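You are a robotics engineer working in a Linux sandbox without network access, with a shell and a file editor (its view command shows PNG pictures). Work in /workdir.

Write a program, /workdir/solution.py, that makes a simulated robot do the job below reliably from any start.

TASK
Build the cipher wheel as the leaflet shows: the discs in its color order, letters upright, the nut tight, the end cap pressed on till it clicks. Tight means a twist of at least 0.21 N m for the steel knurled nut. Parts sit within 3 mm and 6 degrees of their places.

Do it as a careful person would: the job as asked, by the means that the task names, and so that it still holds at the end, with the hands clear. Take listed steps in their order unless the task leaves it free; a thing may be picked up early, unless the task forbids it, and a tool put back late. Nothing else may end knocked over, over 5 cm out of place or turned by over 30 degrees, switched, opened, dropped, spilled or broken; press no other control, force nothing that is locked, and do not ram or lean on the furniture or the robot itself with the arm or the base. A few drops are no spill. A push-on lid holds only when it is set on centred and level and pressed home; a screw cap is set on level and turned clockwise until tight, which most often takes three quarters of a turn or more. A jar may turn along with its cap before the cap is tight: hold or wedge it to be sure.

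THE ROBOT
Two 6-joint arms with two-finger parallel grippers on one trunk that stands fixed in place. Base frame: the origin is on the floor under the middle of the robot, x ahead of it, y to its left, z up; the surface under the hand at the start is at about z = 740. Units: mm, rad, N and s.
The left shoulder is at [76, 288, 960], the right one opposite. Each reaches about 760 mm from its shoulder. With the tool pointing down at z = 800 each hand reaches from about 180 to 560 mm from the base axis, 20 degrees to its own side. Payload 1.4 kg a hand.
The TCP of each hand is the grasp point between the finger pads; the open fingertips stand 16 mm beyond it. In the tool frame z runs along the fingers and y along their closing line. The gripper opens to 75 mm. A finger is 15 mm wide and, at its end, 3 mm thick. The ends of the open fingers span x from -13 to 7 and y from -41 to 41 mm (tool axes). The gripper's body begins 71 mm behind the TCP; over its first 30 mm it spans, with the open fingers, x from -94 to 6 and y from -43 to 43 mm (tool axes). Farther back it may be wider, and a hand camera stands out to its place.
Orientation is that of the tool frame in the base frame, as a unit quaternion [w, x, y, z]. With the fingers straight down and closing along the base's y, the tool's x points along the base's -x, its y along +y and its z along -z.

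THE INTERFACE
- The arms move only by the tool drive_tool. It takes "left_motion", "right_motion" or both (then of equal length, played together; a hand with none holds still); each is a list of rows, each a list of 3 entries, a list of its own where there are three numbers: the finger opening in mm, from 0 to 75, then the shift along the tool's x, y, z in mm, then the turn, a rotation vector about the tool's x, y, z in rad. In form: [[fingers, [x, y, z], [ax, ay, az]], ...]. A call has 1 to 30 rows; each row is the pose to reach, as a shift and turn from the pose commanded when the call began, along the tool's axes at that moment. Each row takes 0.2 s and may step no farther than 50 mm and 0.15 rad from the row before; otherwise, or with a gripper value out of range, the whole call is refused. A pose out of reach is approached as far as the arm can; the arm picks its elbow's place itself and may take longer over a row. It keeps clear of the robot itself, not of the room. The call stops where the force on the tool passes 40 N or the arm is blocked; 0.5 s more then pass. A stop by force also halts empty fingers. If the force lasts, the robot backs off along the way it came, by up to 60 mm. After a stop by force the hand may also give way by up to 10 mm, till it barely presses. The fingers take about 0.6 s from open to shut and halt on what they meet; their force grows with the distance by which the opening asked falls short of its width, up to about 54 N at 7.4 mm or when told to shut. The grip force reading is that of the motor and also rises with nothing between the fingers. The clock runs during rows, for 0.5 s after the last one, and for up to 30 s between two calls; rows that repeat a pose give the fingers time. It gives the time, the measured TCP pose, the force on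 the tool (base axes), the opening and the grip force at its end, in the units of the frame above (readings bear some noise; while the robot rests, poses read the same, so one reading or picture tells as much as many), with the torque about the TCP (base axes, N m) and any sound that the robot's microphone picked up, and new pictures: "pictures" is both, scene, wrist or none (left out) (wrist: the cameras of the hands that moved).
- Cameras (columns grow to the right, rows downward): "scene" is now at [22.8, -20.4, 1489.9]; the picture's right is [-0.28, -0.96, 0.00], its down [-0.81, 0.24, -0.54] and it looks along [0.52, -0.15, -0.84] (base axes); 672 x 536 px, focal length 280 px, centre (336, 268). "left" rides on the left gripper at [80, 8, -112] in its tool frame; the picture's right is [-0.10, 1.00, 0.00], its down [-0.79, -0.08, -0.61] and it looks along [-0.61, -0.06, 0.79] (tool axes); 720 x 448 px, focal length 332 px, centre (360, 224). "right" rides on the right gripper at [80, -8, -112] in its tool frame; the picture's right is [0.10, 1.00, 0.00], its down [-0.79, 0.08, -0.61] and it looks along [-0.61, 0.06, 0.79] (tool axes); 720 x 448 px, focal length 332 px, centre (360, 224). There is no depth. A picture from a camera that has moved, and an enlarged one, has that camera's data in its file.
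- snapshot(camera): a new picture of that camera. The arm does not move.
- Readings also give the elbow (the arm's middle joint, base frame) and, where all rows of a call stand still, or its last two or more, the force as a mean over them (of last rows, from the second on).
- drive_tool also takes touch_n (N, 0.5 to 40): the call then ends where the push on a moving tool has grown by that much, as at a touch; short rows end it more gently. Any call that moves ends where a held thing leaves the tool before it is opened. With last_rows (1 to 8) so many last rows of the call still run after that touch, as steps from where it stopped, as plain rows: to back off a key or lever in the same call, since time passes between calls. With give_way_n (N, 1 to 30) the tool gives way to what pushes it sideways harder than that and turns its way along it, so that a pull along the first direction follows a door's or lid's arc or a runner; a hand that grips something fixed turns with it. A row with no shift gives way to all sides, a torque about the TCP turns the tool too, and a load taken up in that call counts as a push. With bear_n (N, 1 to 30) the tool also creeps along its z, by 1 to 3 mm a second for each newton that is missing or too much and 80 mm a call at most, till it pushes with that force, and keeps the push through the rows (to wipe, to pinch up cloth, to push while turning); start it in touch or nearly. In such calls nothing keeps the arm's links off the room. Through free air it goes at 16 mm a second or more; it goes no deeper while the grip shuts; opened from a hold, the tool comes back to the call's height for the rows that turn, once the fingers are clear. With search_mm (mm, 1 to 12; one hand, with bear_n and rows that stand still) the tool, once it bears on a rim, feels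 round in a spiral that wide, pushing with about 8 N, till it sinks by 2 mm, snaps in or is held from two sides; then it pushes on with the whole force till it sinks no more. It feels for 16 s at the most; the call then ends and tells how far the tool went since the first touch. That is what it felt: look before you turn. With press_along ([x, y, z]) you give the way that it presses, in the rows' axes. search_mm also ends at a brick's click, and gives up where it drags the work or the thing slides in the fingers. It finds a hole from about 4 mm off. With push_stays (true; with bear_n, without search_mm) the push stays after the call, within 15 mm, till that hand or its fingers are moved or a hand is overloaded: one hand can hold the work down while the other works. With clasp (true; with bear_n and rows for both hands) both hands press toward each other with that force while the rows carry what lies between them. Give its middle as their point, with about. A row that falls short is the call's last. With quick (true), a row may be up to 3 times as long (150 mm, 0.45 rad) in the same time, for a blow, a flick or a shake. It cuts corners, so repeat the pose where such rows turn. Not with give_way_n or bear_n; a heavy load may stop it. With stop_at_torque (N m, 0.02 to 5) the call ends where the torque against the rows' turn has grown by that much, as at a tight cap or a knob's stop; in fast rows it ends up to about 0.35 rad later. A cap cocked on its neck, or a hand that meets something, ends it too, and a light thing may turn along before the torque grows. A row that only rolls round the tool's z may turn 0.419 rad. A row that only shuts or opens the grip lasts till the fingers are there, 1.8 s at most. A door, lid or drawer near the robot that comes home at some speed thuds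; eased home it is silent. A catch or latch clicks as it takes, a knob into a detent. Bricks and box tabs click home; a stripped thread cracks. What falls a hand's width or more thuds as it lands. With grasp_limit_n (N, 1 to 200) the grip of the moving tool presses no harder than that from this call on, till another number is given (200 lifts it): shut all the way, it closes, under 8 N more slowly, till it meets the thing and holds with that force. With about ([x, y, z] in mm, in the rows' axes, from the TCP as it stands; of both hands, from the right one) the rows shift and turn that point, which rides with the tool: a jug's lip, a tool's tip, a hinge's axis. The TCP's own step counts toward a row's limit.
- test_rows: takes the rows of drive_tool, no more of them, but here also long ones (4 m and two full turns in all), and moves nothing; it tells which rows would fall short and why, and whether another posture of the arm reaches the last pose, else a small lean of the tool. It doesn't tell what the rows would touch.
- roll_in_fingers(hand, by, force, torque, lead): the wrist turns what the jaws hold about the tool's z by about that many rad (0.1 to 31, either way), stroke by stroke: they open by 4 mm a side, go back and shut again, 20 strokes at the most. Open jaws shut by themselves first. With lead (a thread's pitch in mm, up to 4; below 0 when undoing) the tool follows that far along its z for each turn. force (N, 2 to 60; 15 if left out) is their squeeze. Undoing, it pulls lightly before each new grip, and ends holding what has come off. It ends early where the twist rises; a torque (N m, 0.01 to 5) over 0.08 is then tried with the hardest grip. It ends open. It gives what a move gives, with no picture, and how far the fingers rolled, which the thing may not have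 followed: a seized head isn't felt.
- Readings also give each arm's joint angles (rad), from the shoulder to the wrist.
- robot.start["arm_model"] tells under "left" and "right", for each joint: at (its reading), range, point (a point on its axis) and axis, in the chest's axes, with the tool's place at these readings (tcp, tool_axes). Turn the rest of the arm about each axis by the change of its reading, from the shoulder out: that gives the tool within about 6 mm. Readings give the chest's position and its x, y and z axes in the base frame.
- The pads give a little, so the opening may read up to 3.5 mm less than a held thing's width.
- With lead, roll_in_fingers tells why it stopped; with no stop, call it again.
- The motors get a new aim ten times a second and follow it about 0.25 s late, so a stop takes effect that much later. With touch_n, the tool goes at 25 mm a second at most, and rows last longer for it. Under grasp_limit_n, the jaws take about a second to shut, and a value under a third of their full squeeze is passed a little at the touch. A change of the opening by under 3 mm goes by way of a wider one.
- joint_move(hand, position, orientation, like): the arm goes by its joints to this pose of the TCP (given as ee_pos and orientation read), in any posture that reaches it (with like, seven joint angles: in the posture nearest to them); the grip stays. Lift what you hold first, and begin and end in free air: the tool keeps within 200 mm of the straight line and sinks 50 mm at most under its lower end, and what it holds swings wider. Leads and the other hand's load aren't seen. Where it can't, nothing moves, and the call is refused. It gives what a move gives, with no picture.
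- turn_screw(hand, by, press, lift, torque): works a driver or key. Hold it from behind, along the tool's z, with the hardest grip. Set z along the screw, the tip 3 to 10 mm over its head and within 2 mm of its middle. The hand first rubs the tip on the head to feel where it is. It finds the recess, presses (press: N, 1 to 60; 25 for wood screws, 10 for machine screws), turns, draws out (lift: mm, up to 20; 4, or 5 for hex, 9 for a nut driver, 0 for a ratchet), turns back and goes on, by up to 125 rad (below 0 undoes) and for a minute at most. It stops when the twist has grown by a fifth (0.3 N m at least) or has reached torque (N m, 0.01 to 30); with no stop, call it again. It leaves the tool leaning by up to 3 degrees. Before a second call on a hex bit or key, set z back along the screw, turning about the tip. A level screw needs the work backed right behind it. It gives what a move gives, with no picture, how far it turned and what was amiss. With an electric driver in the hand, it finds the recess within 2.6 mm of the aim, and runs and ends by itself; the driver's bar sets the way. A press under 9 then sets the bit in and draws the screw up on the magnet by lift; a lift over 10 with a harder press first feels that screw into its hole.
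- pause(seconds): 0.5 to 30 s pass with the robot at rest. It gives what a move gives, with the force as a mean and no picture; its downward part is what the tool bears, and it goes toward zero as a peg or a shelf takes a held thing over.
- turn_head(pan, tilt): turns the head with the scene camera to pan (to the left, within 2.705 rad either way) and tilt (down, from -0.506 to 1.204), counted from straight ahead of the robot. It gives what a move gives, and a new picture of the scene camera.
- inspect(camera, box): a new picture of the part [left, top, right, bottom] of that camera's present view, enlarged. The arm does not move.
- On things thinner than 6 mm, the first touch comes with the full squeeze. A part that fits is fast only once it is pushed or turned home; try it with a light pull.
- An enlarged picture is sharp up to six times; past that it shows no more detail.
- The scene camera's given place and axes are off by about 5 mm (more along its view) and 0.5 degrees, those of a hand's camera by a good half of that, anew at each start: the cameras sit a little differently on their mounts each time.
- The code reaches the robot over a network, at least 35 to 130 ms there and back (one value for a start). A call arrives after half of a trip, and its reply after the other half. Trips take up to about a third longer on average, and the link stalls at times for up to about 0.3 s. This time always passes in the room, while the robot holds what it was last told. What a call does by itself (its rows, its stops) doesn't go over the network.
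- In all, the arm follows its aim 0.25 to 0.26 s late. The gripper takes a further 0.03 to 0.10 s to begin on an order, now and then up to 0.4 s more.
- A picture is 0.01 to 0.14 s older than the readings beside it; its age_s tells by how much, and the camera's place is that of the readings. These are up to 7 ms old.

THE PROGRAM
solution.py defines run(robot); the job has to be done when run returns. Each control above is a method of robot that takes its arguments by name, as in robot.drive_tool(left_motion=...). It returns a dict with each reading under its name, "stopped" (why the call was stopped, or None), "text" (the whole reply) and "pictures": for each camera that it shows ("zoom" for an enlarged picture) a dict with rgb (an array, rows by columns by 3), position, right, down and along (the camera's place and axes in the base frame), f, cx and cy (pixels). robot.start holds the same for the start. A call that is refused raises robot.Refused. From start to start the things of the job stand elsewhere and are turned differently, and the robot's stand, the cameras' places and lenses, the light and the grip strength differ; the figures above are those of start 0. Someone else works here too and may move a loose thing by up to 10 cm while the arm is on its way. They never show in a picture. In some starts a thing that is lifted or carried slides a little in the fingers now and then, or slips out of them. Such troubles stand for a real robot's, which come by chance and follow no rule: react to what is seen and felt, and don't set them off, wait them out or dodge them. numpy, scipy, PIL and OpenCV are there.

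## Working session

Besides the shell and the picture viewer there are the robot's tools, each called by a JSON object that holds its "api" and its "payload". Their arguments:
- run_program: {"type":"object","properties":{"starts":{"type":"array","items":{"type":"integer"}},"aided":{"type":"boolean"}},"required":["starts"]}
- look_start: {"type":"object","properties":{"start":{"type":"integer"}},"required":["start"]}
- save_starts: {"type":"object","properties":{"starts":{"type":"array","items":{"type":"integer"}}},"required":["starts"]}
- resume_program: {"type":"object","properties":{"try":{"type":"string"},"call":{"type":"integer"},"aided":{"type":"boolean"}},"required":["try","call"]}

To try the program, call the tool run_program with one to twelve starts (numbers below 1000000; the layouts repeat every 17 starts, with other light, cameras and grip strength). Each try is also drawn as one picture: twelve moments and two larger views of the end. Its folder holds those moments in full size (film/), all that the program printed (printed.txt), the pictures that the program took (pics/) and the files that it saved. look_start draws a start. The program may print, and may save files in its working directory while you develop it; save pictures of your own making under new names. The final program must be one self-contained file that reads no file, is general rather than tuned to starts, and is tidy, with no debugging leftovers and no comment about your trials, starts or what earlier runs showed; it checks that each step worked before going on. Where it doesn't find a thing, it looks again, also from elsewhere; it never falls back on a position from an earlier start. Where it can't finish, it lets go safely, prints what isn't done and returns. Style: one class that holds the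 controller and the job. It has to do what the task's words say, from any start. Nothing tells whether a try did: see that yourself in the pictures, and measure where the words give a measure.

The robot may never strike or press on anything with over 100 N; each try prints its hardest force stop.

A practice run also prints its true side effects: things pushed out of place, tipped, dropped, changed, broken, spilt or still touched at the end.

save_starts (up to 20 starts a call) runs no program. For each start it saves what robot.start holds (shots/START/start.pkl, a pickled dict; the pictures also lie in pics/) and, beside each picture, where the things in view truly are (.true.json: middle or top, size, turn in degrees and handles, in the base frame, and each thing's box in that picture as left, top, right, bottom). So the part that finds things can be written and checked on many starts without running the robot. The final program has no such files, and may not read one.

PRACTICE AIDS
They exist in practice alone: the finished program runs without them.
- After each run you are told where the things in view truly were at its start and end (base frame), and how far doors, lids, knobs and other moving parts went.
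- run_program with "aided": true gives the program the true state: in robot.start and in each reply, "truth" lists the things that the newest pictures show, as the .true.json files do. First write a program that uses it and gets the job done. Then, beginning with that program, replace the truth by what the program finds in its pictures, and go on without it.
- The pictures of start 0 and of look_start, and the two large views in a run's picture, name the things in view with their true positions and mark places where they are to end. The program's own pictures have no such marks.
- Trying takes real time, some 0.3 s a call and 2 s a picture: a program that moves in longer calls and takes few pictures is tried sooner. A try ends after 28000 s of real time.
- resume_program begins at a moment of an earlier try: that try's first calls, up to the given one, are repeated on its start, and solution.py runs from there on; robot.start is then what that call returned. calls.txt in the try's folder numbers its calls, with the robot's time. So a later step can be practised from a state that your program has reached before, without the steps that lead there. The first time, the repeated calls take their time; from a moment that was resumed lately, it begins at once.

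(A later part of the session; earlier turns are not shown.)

```bash
cd /workdir && ls && ls src runs tools && wc -l src/*.py && cat mk.sh
```

```text
__pycache__
dev
mk.sh
pics
runs
shots
solution.py
src
src_v0
start0
tools
view
runs:
002_start1
003_start3
004_start3
005_start5
006_start5
007_start5
008_start5
009_start5
010_start5
011_start5
012_start5
013_start17
013_start18
013_start19
013_start20
013_start21
013_start23
014_start22
014_start31
014_start34
014_start35

src:
a_head.py
b_vision.py
c_find.py
d_plan.py
e_job.py
z_dev.py

tools:
col.py
d1.py
dbg.py
f1.py
f2.py
f3.py
h1.py
kin0.py
layouts.py
lg.sh
mock.py
mont.py
s1.py
t1.py
t2.py
t3.py
   63 src/a_head.py
  291 src/b_vision.py
  135 src/c_find.py
  141 src/d_plan.py
  617 src/e_job.py
   94 src/z_dev.py
 1341 total
#!/bin/bash
# mk.sh dev | final
cd /workdir
if [ "$1" = final ]; then cat src/[a-y]_*.py > solution.py; else cat src/[a-z]_*.py > solution.py; fi
python3 -m py_compile solution.py && wc -l solution.py
```

```bash
cd /workdir && cat src/a_head.py src/b_vision.py
```

```text
"""Builds the cipher wheel with two arms: discs, posts, bridge, nut and end cap on the foot.

The head camera finds the parts. A hand camera then measures each part before it is grasped, and
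again, together with the foot, before it is set on. Lengths are in mm, angles in rad. A tool pose
is the vector (x, y, z, yaw, tilt, side); a part's origin is the middle of its underside.
"""
import math
from collections import namedtuple
from functools import partial
from types import SimpleNamespace

import cv2
import numpy as np
from scipy import ndimage
from scipy.spatial import ConvexHull, cKDTree
from scipy.spatial.transform import Rotation

DEGREE = math.pi / 180
UP = np.array([0.0, 0.0, 1.0])
TABLE = 740.0
SIDE = {"left": 1, "right": -1}

# The leaflet's order of the discs, from the foot up.
DISC_ORDER = ("blue", "yellow", "red", "white", "purple", "orange", "teal")

# Hue, hue tolerance, saturation range and brightness range of the surfaces.
COLOURS = {
    "blue": (216, 18, 0.40, 1.0, 0.10, 1.0),
    "yellow": (52, 11, 0.40, 1.0, 0.25, 1.0),
    "red": (2, 7, 0.42, 1.0, 0.20, 1.0),
    "white": (0, 180, 0.0, 0.25, 0.35, 1.0),
    "purple": (272, 25, 0.28, 1.0, 0.12, 1.0),
    "orange": (28, 9, 0.68, 1.0, 0.20, 1.0),
    "teal": (177, 16, 0.40, 1.0, 0.20, 1.0),
    "steel": (0, 180, 0.0, 0.27, 0.10, 1.0),
    "maple": (47, 14, 0.15, 0.56, 0.30, 1.0),
    "green": (128, 48, 0.12, 0.60, 0.06, 0.60),
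    "brass": (36, 20, 0.70, 1.0, 0.10, 1.0),
    "grey": (0, 180, 0.0, 0.32, 0.12, 0.75),
}

# An upright cylinder (size: radius) or box (size: half length, half width), centred at x on the
# part's long axis. Holes in its top are (x, radius); bevel rounds its (lower, upper) rim.
Solid = namedtuple("Solid", "low high size colour x holes bevel", defaults=(0.0, (), (0.0, 0.0)))

PLATE_TOP, AXLE_TOP, DISC_HEIGHT, TENON, POST_SPAN, HOLDER_SPAN = 16.6, 140.5, 12.0, 9.6, 40.0, 24.0
PLATE = Solid(0, PLATE_TOP, (60, 40), "green", holes=((-POST_SPAN, 4), (POST_SPAN, 4)))
HOLDER = Solid(0, 16, (45, 17), "grey", holes=((-HOLDER_SPAN, 4), (HOLDER_SPAN, 4)))
DISC = Solid(0, DISC_HEIGHT, (24,), None, holes=((0, 4.3),), bevel=(1.0, 1.0))
BRIDGE = Solid(0, 10, (52, 12), "maple", holes=((-POST_SPAN, 4.3), (0, 4.3), (POST_SPAN, 4.3)))
NUT = Solid(0, 14, (14.4,), "steel", holes=((0, 4.4),))
CAP = Solid(0, 20, (8,), "white", bevel=(0.0, 7.0))
POST = (Solid(TENON, 96.4, (7,), "brass"), Solid(0, TENON, (3.9,), None, bevel=(3.0, 0.0)),
        Solid(96.4, 106, (3.9,), None, bevel=(0.0, 3.0)))

# Heights above the foot's underside.
POST_SEAT, BRIDGE_SEAT, NUT_SEAT, THREAD_TOP, CAP_SEAT = 7.0, 103.4, 113.4, 120.5, 131.0
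# The axle would meet the palm if a disc were carried lower; from here it slides down.
DISC_RELEASE = 66.0
NUT_LEAD, NUT_TWIST = 1.25, 0.21

# Points of the tool: the middle of the pads near their ends, and the corner that is lowest when it tilts.
PAD, FINGERTIP = np.array([-2.0, 0.0, 10.0]), np.array([6.0, 0.0, 16.0])


# ---------------------------------------------------------------- geometry

def turned(vector):
    return Rotation.from_rotvec(vector).as_matrix()


def unit(vectors):
    return vectors / np.maximum(np.linalg.norm(vectors, axis=-1, keepdims=True), 1e-9)


def wrapped(angle, period=2 * math.pi):
    return (angle + period / 2) % period - period / 2


def grid(*axes):
    return np.stack(np.meshgrid(*axes, indexing="ij"), -1).reshape(-1, len(axes)).astype(float)


def spread(half, step):
    return np.arange(-(half // step), half // step + 1) * float(step)


def frame(origin, yaw=0.0, axes=None):
    return SimpleNamespace(origin=np.array(origin, float), axes=turned(yaw * UP) if axes is None else axes)


def to_world(place, points):
    return place.origin + np.asarray(points, float) @ place.axes.T


def to_local(place, points):
    return (np.asarray(points, float) - place.origin) @ place.axes


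def yaw_of(place):
    return math.atan2(place.axes[1, 0], place.axes[0, 0])


def moved(solids, height, x=0.0):
    return [s._replace(low=s.low + height, high=s.high + height, x=s.x + x) for s in solids]


def box_distance(*excess):
    """Signed distance from a box, given how far the points lie outside it along each axis."""
    outside = np.sqrt(sum(np.maximum(e, 0) ** 2 for e in excess))
    return outside + np.minimum(np.maximum.reduce(excess), 0)


def solid_distance(solid, points):
    x, y, z = points[..., 0] - solid.x, points[..., 1], points[..., 2]
    height = np.maximum(solid.low - z, z - solid.high)
    if len(solid.size) == 2:
        return box_distance(abs(x) - solid.size[0], abs(y) - solid.size[1], height)
    bevel = np.where(z > (solid.low + solid.high) / 2, solid.bevel[1], solid.bevel[0])
    return box_distance(np.hypot(x, y) - solid.size[0] + bevel, height + bevel) - bevel


def circle(x, z, radius, angles=np.linspace(0, 2 * math.pi, 49)):
    return np.stack(np.broadcast_arrays(x + radius * np.cos(angles), radius * np.sin(angles), z), -1)


def outline(solid, z):
    if len(solid.size) == 1:
        return [circle(solid.x, z, solid.size[0])]
    a, b = solid.size
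    corners = np.array([[a, b, z], [-a, b, z], [-a, -b, z], [a, -b, z], [a, b, z]]) + [solid.x, 0, 0]
    return [corners[i:i + 2] for i in range(4)]


def along(lines, spacing):
    """Evenly spaced points on the lines, and the lines' directions there."""
    points, tangents = [], []
    for line in lines:
        run = np.r_[0, np.cumsum(np.linalg.norm(np.diff(line, axis=0), axis=1))]
        count = max(2, round(run[-1] / spacing))
        at = (np.arange(count) + 0.5) * run[-1] / count
        before, after = (np.stack([np.interp(at + d, run, c) for c in line.T], -1) for d in (-0.2, 0.2))
        points.append((before + after) / 2)
        tangents.append(unit(after - before))
    return np.vstack(points), np.vstack(tangents)


def edge_lines(solid, eye):
    """The lines on which a solid shows edges to the eye; with no eye, those of its top face."""
    holes = [circle(solid.x + x, solid.high, radius) for x, radius in solid.holes]
    if eye is None:
        return outline(solid, solid.high - solid.bevel[1]) + holes
    if len(solid.size) == 2:
        top, bottom = outline(solid, solid.high), outline(solid, solid.low)
        return top + bottom + holes + [np.array([a[0], b[0]]) for a, b in zip(top, bottom)]
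    radius, (lower, upper) = solid.size[0], solid.bevel
    towards, distance = math.atan2(eye[1], eye[0] - solid.x), math.hypot(eye[1], eye[0] - solid.x)
    half = math.acos(min(radius / max(distance, 1e-3), 0.99))
    near, far = towards + np.linspace(-half, half, 25), towards + np.linspace(half, 2 * math.pi - half, 25)
    lines = [circle(solid.x, np.array([solid.low + lower, solid.high - upper]), radius, a) for a in near[[0, -1]]]
    for angles, z, bevel in ((near, solid.low + lower, lower), (far, solid.high - upper, upper)):
        slope = np.arctan2(radius - distance * np.cos(angles - towards), eye[2] - z)
        lines.append(circle(solid.x, z + bevel * np.sin(slope), radius - bevel + bevel * np.cos(slope), angles))
    if upper < radius / 2:
        lines.append(circle(solid.x, solid.high - upper, radius, near))
    return lines + holes


def unhidden(points, eye, solids):
    rays = np.float32(points[:, None] + unit(eye - points)[:, None] * np.r_[1:12:1.5, 12:150:4][:, None])
    return np.all([solid_distance(solid, rays).min(1) > -0.25 for solid in solids], axis=0)


def face_points(solid):
    """Points of a solid that show its colour."""
    if len(solid.size) == 2:
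        return grid(np.linspace(-0.85, 0.85, 6) * solid.size[0] + solid.x,
                    np.array([-0.6, 0.6]) * solid.size[1], [solid.high])
    if solid.holes:
        return circle(solid.x, solid.high, 0.62 * solid.size[0], np.arange(10) * math.pi / 5)
    return grid([solid.x], [0], np.linspace(0.7 * solid.low + 0.3 * solid.high, solid.high - 3, 6))


def surface_points(solids, spacing=7.0):
    points = []
    for solid in solids:
        ring = along(outline(solid, 0), min(spacing, solid.size[0]))[0]
        points += [ring + z * UP for z in np.arange(solid.high, solid.low, -spacing)]
        points.append((ring + [solid.x, 0, 0])[::2] / 2 + solid.high * UP)
    return np.vstack(points)


# ---------------------------------------------------------------- pictures

def make_view(picture):
    """A picture with its camera, its colours and the direction of its edges."""
    left, _, right = np.linalg.svd(np.array([picture["right"], picture["down"], picture["along"]], float).T)
    rgb = np.asarray(picture["rgb"], np.float32) / 255
    lab = cv2.GaussianBlur(cv2.cvtColor(rgb, cv2.COLOR_RGB2Lab), (0, 0), 0.7)
    gx, gy = cv2.Sobel(lab, cv2.CV_32F, 1, 0) / 8, cv2.Sobel(lab, cv2.CV_32F, 0, 1) / 8
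    xx, yy, xy = (gx * gx).sum(2), (gy * gy).sum(2), (gx * gy).sum(2)
    contrast = np.sqrt(xx + yy) + 1e-3
    grain = np.dstack([xx - yy, 2 * xy]) / (contrast * (contrast + 2.5))[..., None]
    return SimpleNamespace(
        origin=np.array(picture["position"], float), axes=left @ right, focal=picture["f"],
        centre=np.array([picture["cx"], picture["cy"]]) - 0.5, rgb=rgb, lab=lab, contrast=contrast,
        hsv=cv2.cvtColor(cv2.GaussianBlur(rgb, (0, 0), 1.0), cv2.COLOR_RGB2HSV), grain=grain,
        clear=np.pad(np.ones(np.subtract(contrast.shape, 4), np.uint8), 2))


def project(view, points, shifts=None):
    """The pixels of the points; with shifts, one row of them for each shift."""
    local = to_local(view, points)
    if shifts is not None:
        local = (shifts @ view.axes).astype(np.float32)[:, None] + local.astype(np.float32)
    return view.centre.astype(local.dtype) + local[..., :2] * (view.focal / np.maximum(local[..., 2:], 1.0))


def on_level(view, pixels, z):
    rays = np.c_[(np.asarray(pixels, float) - view.centre) / view.focal, np.ones(len(pixels))] @ view.axes.T
    return view.origin + rays * (z - view.origin[2]) / np.minimum(rays[:, 2:], -0.05)


def pixels_at(image, pixels):
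    """The image's values at the nearest pixels, and zero outside it."""
    shape, count = pixels.shape[:-1], pixels.size // 2
    rows = np.resize(pixels.astype(np.float32, copy=False), (count // 1024 + 1, 1024, 2))
    values = cv2.remap(image, rows, None, cv2.INTER_NEAREST)
    return values.reshape(-1, *image.shape[2:])[:count].reshape(shape + image.shape[2:])


def paint_hull(image, view, points, value, margin=0):
    hull = cv2.convexHull(np.clip(project(view, points), -5000, 5000).astype(np.int32))
    cv2.fillConvexPoly(image, hull, value)
    if margin:
        cv2.polylines(image, [hull], True, value, 2 * margin)


def colour_match(hsv, colour):
    hue, tolerance, least, most, darkest, brightest = COLOURS[colour]
    excess = np.maximum.reduce([
        (abs(wrapped(hsv[..., 0] - hue, 360)) - tolerance) / 5,
        (least - hsv[..., 1]) / 0.1, (hsv[..., 1] - most) / 0.1,
        (darkest - hsv[..., 2]) / 0.05, (hsv[..., 2] - brightest) / 0.1])
    return np.clip(1 - excess, 0, 1)


def edge_match(view, grain, points, tangents, shifts=np.zeros((1, 3))):
    """For each shift, how well the points lie on edges that run along their tangents, from -1 to 1."""
    pixels = project(view, points, shifts)
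    du, dv = np.moveaxis(project(view, points + tangents, shifts) - pixels, -1, 0)
    found = pixels_at(grain, pixels)
    return ((found[..., 0] * (dv * dv - du * du) - found[..., 1] * 2 * du * dv) / (du * du + dv * dv + 1e-9)).mean(1)


def visible_edges(view, solids, place, pixel_spacing, others=()):
    """Points and tangents of the edges in view, and the share of them that lies in the clear picture."""
    eye = to_local(place, view.origin)
    spacing = pixel_spacing * np.linalg.norm(eye - solids[0].high * UP) / view.focal
    points, tangents = along([line for solid in solids for line in edge_lines(solid, eye)], spacing)
    facing = unhidden(points, eye, [*solids, *others])
    keep = facing & (pixels_at(view.clear, project(view, to_world(place, points))) > 0)
    return points[keep], tangents[keep], keep.sum() / max(facing.sum(), 1)


def shown_colour(view, solid, place):
    pixels = project(view, to_world(place, face_points(solid)))
    seen = pixels_at(view.clear, pixels) > 0
    return colour_match(pixels_at(view.hsv, pixels[seen]), solid.colour).mean() if seen.any() else 0.0


def scan(view, solids, origins, yaws, count, apart, axes=np.eye(3), blur=2.0, top_only=False, least_colour=0.0):
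    """The places, among all origins and yaws, at which the solids match the picture best."""
    grain = cv2.GaussianBlur(view.grain, (0, 0), blur) * view.clear[..., None]
    shade = (colour_match(view.hsv, solids[0].colour) * view.clear).astype(np.float32)
    scores = np.zeros((len(yaws), len(origins)))
    for score, yaw in zip(scores, yaws):
        place = frame(origins.mean(0), axes=axes @ turned(yaw * UP))
        if top_only:
            points, tangents = along(edge_lines(solids[0], None), sum(solids[0].size) / 6)
        else:
            points, tangents, _ = visible_edges(view, solids, place, 4)
            keep = slice(None, None, len(points) // 160 + 1)
            points, tangents = points[keep], tangents[keep]
        if not len(points):
            continue
        colour = pixels_at(shade, project(view, face_points(solids[0]) @ place.axes.T, origins)).mean(1)
        likely = colour >= least_colour
        if likely.any():
            score[likely] = 0.3 * colour[likely] + edge_match(
                view, grain, points @ place.axes.T, tangents @ place.axes.T, origins[likely])
    places, best = [], scores.max(0)
    while len(places) < count and best.max() > 0:
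        k = best.argmax()
        places.append(frame(origins[k], axes=axes @ turned(yaws[scores[:, k].argmax()] * UP)))
        best[np.linalg.norm(origins - origins[k], axis=1) < apart] = 0
    return places


def nearest_edges(view, pixels, normals, width):
    """The offset along each normal to the likeliest edge, and how far that edge can be trusted."""
    steps = np.arange(-math.ceil(2.5 * width) - 2, math.ceil(2.5 * width) + 2.1, 0.5)
    at = (pixels[:, None] + normals[:, None] * steps[:, None]).astype(np.float32)
    values = cv2.remap(view.lab, at[..., 0], at[..., 1], cv2.INTER_LINEAR, borderMode=cv2.BORDER_REPLICATE)
    slope, steps = np.linalg.norm(values[:, 4:] - values[:, :-4], axis=2), steps[2:-2]
    before, here, after = slope[:, :-2], slope[:, 1:-1], slope[:, 2:]
    trust = here ** 2 / (here ** 2 + 36) * (here >= before) * (here > after) * pixels_at(view.clear, at[:, 3:-3])
    best = np.argmax(trust * here ** 0.3 * np.exp(-(steps[1:-1] / (2 * width)) ** 2), axis=1)
    before, here, after, trust = (a[np.arange(len(best)), best] for a in (before, here, after, trust))
    return steps[1:-1][best] + 0.25 * (before - after) / np.minimum(before - 2 * here + after, -1e-6), trust


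def fit_edges(view, edges, guess, doubt, start, widths, pivot=None, doubt_axes=np.eye(3)):
    """Moves a model from start until its edges lie on the picture's.

    doubt holds how far the guess may be off: three shifts, and three turns about the pivot, along
    doubt_axes. The result carries its share of matched edges as quality.
    """
    doubt = np.array(doubt, float)
    pivot = np.zeros(3) if pivot is None else to_local(guess, pivot)
    place = frame(start.origin, axes=start.axes)
    place.quality = 0.0
    for width in widths if len(edges[0]) >= 8 else ():
        points, tangents, centre = to_world(place, edges[0]), edges[1] @ place.axes.T, to_world(place, pivot)
        pixels, depth = project(view, points), to_local(view, points)[:, 2:]
        normals = unit(project(view, points + 0.1 * tangents) - pixels)[:, ::-1] * [1, -1]
        offsets, trust = nearest_edges(view, pixels, normals, width)
        pull = np.c_[normals * view.focal, -(normals * (pixels - view.centre)).sum(1)] / depth @ view.axes.T
        jacobian = np.c_[pull @ doubt_axes, np.cross(points - centre, pull) @ doubt_axes] * doubt
        so_far = np.r_[(centre - to_world(guess, pivot)) @ doubt_axes,
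                       Rotation.from_matrix(place.axes @ guess.axes.T).as_rotvec() @ doubt_axes] / doubt
        step = np.zeros(6)
        for scale in (1.5, 1, 0.7, 0.5, 0.5, 0.5):
            weights = trust / (1 + ((offsets - jacobian @ step) / (scale * width)) ** 2) ** 2 / width ** 2
            information = jacobian.T @ (jacobian * weights[:, None]) + np.eye(6)
            step = np.linalg.solve(information, jacobian.T @ (weights * offsets) - so_far)
        place.axes = turned(doubt_axes @ (step * doubt)[3:]) @ place.axes
        place.origin = centre + doubt_axes @ (step * doubt)[:3] - place.axes @ pivot
        place.quality = float(np.mean(trust * (abs(offsets - jacobian @ step) < 1)))
    return place


def fit_solids(view, solids, guess, doubt, start, **options):
    """Fits the solids coarsely, then finely. The result carries one figure for edges and colours as match."""
    place = start
    for widths in ((3, 2, 1.4), (1.4, 1, 1)):
        points, tangents, share = visible_edges(view, solids, place, 3)
        place = fit_edges(view, (points, tangents), guess, doubt, place, widths, **options)
    place.match = 0.0
    if place.quality:
        edges = edge_match(view, view.grain, to_world(place, points), tangents @ place.axes.T)[0]
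        colours = np.mean([shown_colour(view, solid, place) for solid in solids if solid.colour])
        place.match = edges * (0.4 + 0.6 * colours) * min(1, 0.3 + 1.2 * share)
    return place
```

```bash
cd /workdir && cat src/c_find.py src/d_plan.py
```

```text
# ---------------------------------------------------------------- finding things

def table_mask(view):
    """Pixels of bare table: wide, smooth regions in the table's main colour, glare and shade included."""
    middle = pixels_at(view.hsv, project(view, grid(np.arange(380, 640, 8), spread(320, 8), [TABLE])))
    hue, saturation = np.median(middle[:, :2], axis=0)
    wood = (abs(wrapped(view.hsv[..., 0] - hue, 360)) < 11) & (view.hsv[..., 1] > 0.5 * saturation)
    regions, count = ndimage.label(view.contrast < 1.6 + 0.035 * view.lab[..., 0])
    index = np.arange(count + 1)
    good = (np.bincount(regions.ravel()) > 1200) & (ndimage.mean(wood, regions, index) > 0.6) & (index > 0)
    table = ndimage.binary_dilation(good[regions], iterations=3, mask=wood | good[regions])
    return ndimage.binary_closing(table, iterations=2).astype(np.uint8)


def table_outline(view, table):
    """The table's convex outline, as rows (a, b, c) with a x + b y + c <= 0 inside."""
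    rim = np.argwhere(table > ndimage.binary_erosion(table))[:, ::-1]
    return ConvexHull(on_level(view, rim, TABLE)[:, :2]).equations


def depth_inside(outline_rows, points):
    return -(points[:, :2] @ outline_rows[:, :2].T + outline_rows[:, 2]).max(1)


def clutter_points(view, table, outline_rows):
    """Points on the highest things that could stand where the picture shows no bare table."""
    xs, ys, heights = np.arange(180, 800, 10), spread(700, 10), np.arange(0, 290, 12)
    ground = grid(xs, ys, [TABLE])
    covered = pixels_at(1 - table, project(view, heights[:, None] * UP, ground))
    levels = (np.cumprod(covered, axis=1).sum(1) * (depth_inside(outline_rows, ground) > 4)).reshape(len(xs), len(ys))
    filled = levels[..., None] > np.arange(len(heights))
    i, j, k = np.nonzero(filled & ~ndimage.binary_erosion(filled))
    return np.c_[xs[i], ys[j], TABLE + heights[k]].astype(float)


def paint_solids(image, view, solids, place, value, margin):
    for solid in solids:
        paint_hull(image, view, to_world(place, np.vstack(outline(solid, solid.low) + outline(solid, solid.high))),
                   value, margin)


def is_angular(solids):
    return len(solids[0].size) == 2


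def search_table(view, solids, origins, count=4):
    """Candidates for a thing that stands on the table at one of the origins."""
    main = solids[0]
    shade = (colour_match(view.hsv, main.colour) * view.clear).astype(np.float32)
    probe = circle(0, main.high, 0.75 * main.size[-1], np.arange(8) * math.pi / 4)
    origins = origins[pixels_at(shade, project(view, probe, origins)).mean(1) > 0.4]
    if not len(origins):
        return []
    yaws, turn = (np.arange(0, 180, 6) * DEGREE, 0.1) if is_angular(solids) else ([0.0], 1e-4)
    places = scan(view, solids, origins, yaws, count, max(main.size[-1], 12), top_only=True, least_colour=0.4)
    return [fit_solids(view, solids, place, [4, 4, 1, 1e-4, 1e-4, turn], place) for place in places]


def locate(view, solids, guess, reach, rise, lean):
    """The best fit of a standing thing within reach of its guessed place, and within rise of that height."""
    yaws, turn = (spread(8, 4) * DEGREE, 0.1) if is_angular(solids) else ([0.0], 1e-4)
    origins = guess.origin + grid(spread(reach, 2.5), spread(reach, 2.5), spread(rise, 4))
    starts = [guess] + scan(view, solids, origins, yaws, 2 if reach < 10 else 3, 5, guess.axes)
    doubt = [reach, reach, rise, lean, lean, turn]
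    return max((fit_solids(view, solids, guess, doubt, start) for start in starts), key=lambda place: place.match)


def showing(view, solids, place, others):
    """How well the picture shows the solids at that place, among the others."""
    points, tangents, _ = visible_edges(view, solids, place, 2, others)
    if len(points) < 8:
        return 0.0
    grain = cv2.GaussianBlur(view.grain, (0, 0), 0.8)
    return edge_match(view, grain, to_world(place, points), tangents @ place.axes.T)[0]


def foot_solids(discs=(), posts=(), bridge=False, nut=None, cap=False):
    """The foot with what has been set on it; nut is the height of the nut's underside."""
    solids, top = [PLATE], PLATE_TOP + DISC_HEIGHT * len(discs)
    if discs:
        solids.append(DISC._replace(low=PLATE_TOP, high=top, colour=discs[-1]))
    for x in posts:
        solids += moved([POST[0], POST[2]], POST_SEAT, x)
    if bridge:
        solids += moved([BRIDGE], BRIDGE_SEAT)
        top = solids[-1].high
    if nut is not None:
        solids += moved([NUT._replace(colour=None)], nut)
        top = solids[-1].high
    if top < THREAD_TOP:
        solids.append(Solid(top, THREAD_TOP, (4,), None))
    solids.append(Solid(max(top, THREAD_TOP), AXLE_TOP, (2.9,), None, bevel=(0.0, 2.6)))
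    return solids + (moved([CAP._replace(colour=None)], CAP_SEAT) if cap else [])


def holder_solids(slots):
    return [HOLDER] + [s for x in slots for s in moved([POST[0], POST[2]], HOLDER.high - TENON, x)]


def hide_hand(view, tool, half_gap, front_only=False):
    """Marks the pixels that the hand covers; with front_only, those in front of what it holds."""
    pieces = [[(6, 0, 16), (6, 2.5, 16), (6, 8, -14), (6, 0, -14)],
              [(6, 0, -14), (6, 8, -14), (6, 24, -47), (6, 24, -66), (6, 0, -66)]]
    if not front_only:
        pieces[0] += [(-8, 0, 16), (-28, 0, -14)]
        pieces[1] += [(-28, 0, -14), (-70, 0, -66)]
    for sign in (-1, 1):
        for piece in pieces:
            paint_hull(view.clear, view, to_world(tool, np.add(piece, [0, half_gap, 0]) * [1, sign, 1]), 0, 2)
    paint_hull(view.clear, view, to_world(tool, grid([-94, 8], [-60, 60], [-62, -100])), 0)


def fit_fingertips(view, tool, half_gap):
    """Where the picture shows the tool to be, judged by the outline of its fingertips."""
    tip = np.array([(6, 5.6, 0), (6, 2.8, 15.5), (6, 0.3, 15.5), (-8, 0.3, 15.5), (-25, 0.3, -10)]) + [0, half_gap, 0]
    edges = along([tip[i:i + 2] * [1, sign, 1] for i in range(4) for sign in (-1, 1)], 0.8)
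    origins = to_world(tool, grid(*[spread(8, 1)] * 3))
    grain = cv2.GaussianBlur(view.grain, (0, 0), 1)
    best = edge_match(view, grain, edges[0] @ tool.axes.T, edges[1] @ tool.axes.T, origins).argmax()
    start = frame(origins[best], axes=tool.axes)
    return fit_edges(view, edges, tool, [3, 3, 3, 0.004, 0.004, 0.004], start, (2, 1.4, 1, 1))


def fit_held(view, tool, solids, guess):
    """Where the held part is: close to where it was grasped, unless it has plainly slid in the fingers."""
    options = {"pivot": to_world(tool, PAD), "doubt_axes": tool.axes}
    kept = fit_solids(view, solids, guess, [0.8, 0.7, 0.8, 0.02, 0.04, 0.02], guess, **options)
    origins = guess.origin + grid(spread(10, 1.5), spread(1.5, 1.5), spread(12, 1.5)) @ tool.axes.T
    fits = [fit_solids(view, solids, guess, [5, 1, 5, 0.02, 0.1, 0.02], start, **options)
            for start in [guess] + scan(view, solids, origins, [0.0], 2, 5, guess.axes, blur=1.5)]
    slid = max(fits, key=lambda place: place.match)
    kept.slid, slid.slid = False, True
    return slid if slid.match > 1.15 * kept.match else kept


# ---------------------------------------------------------------- planning

def axes_of(poses):
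    return Rotation.from_euler("ZXY", poses[..., [3, 5, 4]] * [1, 1, -1]).as_matrix() * [-1, 1, -1]


def raised(poses, height):
    return poses + np.r_[0, 0, height, 0, 0, 0]


def shortfall(values, wanted):
    return np.maximum(1 - values / wanted, 0) ** 2


def shoulder_of(arm):
    return np.array([60, 300 * arm.side, 960]) + arm.shift


def radius_of(arm, points):
    return np.linalg.norm((points - shoulder_of(arm))[..., :2], axis=-1)


def bearing_of(arm, point):
    x, y, _ = point - shoulder_of(arm)
    return math.atan2(y, x)


def pose_of(arm, tool):
    yaw, side, tilt = Rotation.from_matrix(tool.axes * [-1, 1, -1]).as_euler("ZXY") * [1, 1, -1]
    bearing = bearing_of(arm, tool.origin)
    return np.r_[tool.origin, bearing + wrapped(yaw - bearing), tilt, side]


def reach_margin(arm, poses):
    """How far the poses are from the limits of the arm's joints; below zero they are out of reach."""
    upper, fore, crank = 264.0, math.hypot(245, 60), math.atan2(60, 245)
    x, _, z = np.moveaxis(arm.lean.T @ axes_of(poses), -1, 0)
    wrist = poses[:, :3] - shoulder_of(arm) - 166.3 * z - 44 * x
    radius, outward = np.hypot(wrist[:, 0], wrist[:, 1]), unit(wrist * [1, 1, 0])
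    pitch = np.arctan2(-z[:, 2], (z * outward).sum(1))
    out, up = radius - 20 - 74 * np.cos(pitch), wrist[:, 2] + 74 * np.sin(pitch)
    span = np.hypot(out, up)
    shoulder = np.arctan2(out, up) - np.arccos(np.clip((upper ** 2 + span ** 2 - fore ** 2) / (2 * upper * span), -1, 1))
    elbow = math.pi + crank - np.arccos(np.clip((upper ** 2 + fore ** 2 - span ** 2) / (2 * upper * fore), -1, 1))
    under = -outward * np.sin(pitch)[:, None] - UP * np.cos(pitch)[:, None]
    roll = np.arctan2((np.cross(under, x) * z).sum(1), (under * x).sum(1))
    angles = np.minimum.reduce([1.536 - abs(pitch + math.pi / 2 - shoulder - elbow), 2.059 - abs(roll), 3.054 - elbow])
    return np.minimum.reduce([505 - span, 200 * angles, radius - 90])


def clearance(poses, obstacles, opening, held=(), grip=None):
    """For each pose, the least distance from the obstacle points to the hand and to the solids that it holds."""
    lowest = poses[:, 2].min() - 50 - (np.linalg.norm(grip.origin) + 20 if held else 0)
    near = (obstacles > np.r_[poses[:, :2].min(0) - 230, lowest]).all(1)
    near &= (obstacles[:, :2] < poses[:, :2].max(0) + 230).all(1)
    if not near.any():
        return np.full(len(poses), 99.0)
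    local = np.float32(obstacles[near] - poses[:, None, :3]) @ np.float32(axes_of(poses))
    x, y, z = local[..., 0], abs(local[..., 1]), local[..., 2]
    finger_front = np.minimum(0.67 * z - 18.5, 1.5 * z + 13)
    finger_side = opening / 2 + np.maximum(6.2 - 0.2 * z, 2.5 - 0.46 * z)
    distances = [
        box_distance(np.maximum(0.8 * (finger_front - x), x - 7), np.maximum(opening / 2 - y, y - finger_side),
                     abs(z + 25) - 41),
        box_distance(abs(x + 43) - 51, y - 45, abs(z + 163) - 97),
        box_distance(abs(x - 59) - 53, y - 32, abs(z + 122) - 28)]
    if held:
        local = np.float32(to_local(grip, local))
        distances += [solid_distance(solid, local) for solid in held]
    return np.minimum.reduce(distances).min(1)


def holding_poses(point, yaws, tilts, pad=PAD):
    """Tool poses, by tilt and yaw, with the pads on the upright through the point and the fingertips level with it."""
    angles = grid(tilts, yaws)
    poses = np.c_[np.zeros((len(angles), 3)), angles[:, ::-1], np.zeros(len(angles))]
    axes = axes_of(poses)
    poses[:, :3] = point - axes @ pad * [1, 1, 0] - axes @ FINGERTIP * UP
    return poses


def holding_costs(arm, poses, rise, opening, obstacles):
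    """What speaks against coming down by rise to each pose: the arm's limits, the tilt and things close by."""
    margin = np.minimum(reach_margin(arm, poses), reach_margin(arm, raised(poses, rise)))
    roll = wrapped(poses[:, 3] - bearing_of(arm, poses[:, :3].mean(0)))
    costs = 3 * shortfall(margin, 25) + (poses[:, 4] / 0.35) ** 2 + 0.3 * roll ** 2
    possible = margin > 3
    if possible.any():
        room = [clearance(raised(poses[possible], height), obstacles, opening) for height in (0, rise / 2, rise)]
        costs[possible] += 10 * shortfall(np.min(room, axis=0), 12)
    return np.where(possible, costs, np.inf)


def stride(steps):
    """The length of steps between poses, with turns counted as the time that they take."""
    return np.maximum(np.linalg.norm(steps[..., :3], axis=-1), 320 * np.linalg.norm(steps[..., 3:], axis=-1))


def plan_route(arm, start, goal, obstacles, random):
    """Two poses on the way from start to goal that keep the way short, within reach and clear of things."""
    held = arm.held.solids if arm.held else ()

    def cost_of(vias):
        corners = np.array([start, *vias, goal])
        run = np.r_[0, np.cumsum(stride(np.diff(corners, axis=0)))]
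        at = np.linspace(0, run[-1], int(run[-1] / 16) + 2)
        poses = np.stack([np.interp(at, run, column) for column in corners.T], -1)
        room = clearance(poses, obstacles, arm.held.width if held else arm.opening, held, arm.grip)
        trouble = 30 * shortfall(room, 28) + 100 * shortfall(reach_margin(arm, poses), 5)
        return run[-1] * (1 + trouble.mean()), trouble.max()

    line = np.array([start + share * (goal - start) for share in (0.3, 0.7)])
    top, bottom = max(start[2], goal[2]), min(start[2], goal[2])
    options = [line] + [np.array([raised(pose, top + extra - pose[2]) for pose in ends])
                        for ends in (line, (start, goal)) for extra in (0, 30, 70, 120)]
    (cost, trouble), vias = min(((cost_of(option), option) for option in options), key=lambda pair: pair[0])
    for _ in range(150):
        if trouble < 0.5:
            break
        trial = vias + random.normal(size=(2, 6)) * [50, 50, 30, 0.15, 0, 0] * random.random((2, 1)) ** 2
        trial[:, 2] = np.maximum(trial[:, 2], bottom)
        trial_cost, trial_trouble = cost_of(trial)
        if trial_cost < cost:
            cost, trouble, vias = trial_cost, trial_trouble, trial
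    return vias


def eased(corners, speed):
    """Poses one row apart through the corners, slow at both ends and at sharp bends."""
    poses, steps = [], np.diff(corners, axis=0)
    bends = (unit(steps[:-1, :3]) * unit(steps[1:, :3])).sum(1) < 0.85
    for corner, step, slow_in, slow_out in zip(corners, steps, np.r_[True, bends], np.r_[bends, True]):
        for count in range(1, 100):
            pace = np.ones(count)
            pace[0], pace[-1] = (0.5 if slow_in else 1), (0.4 if slow_out else 1)
            if pace.sum() * speed >= stride(step):
                break
        poses += [corner + share * step for share in np.cumsum(pace) / pace.sum()]
    return np.array(poses)
```

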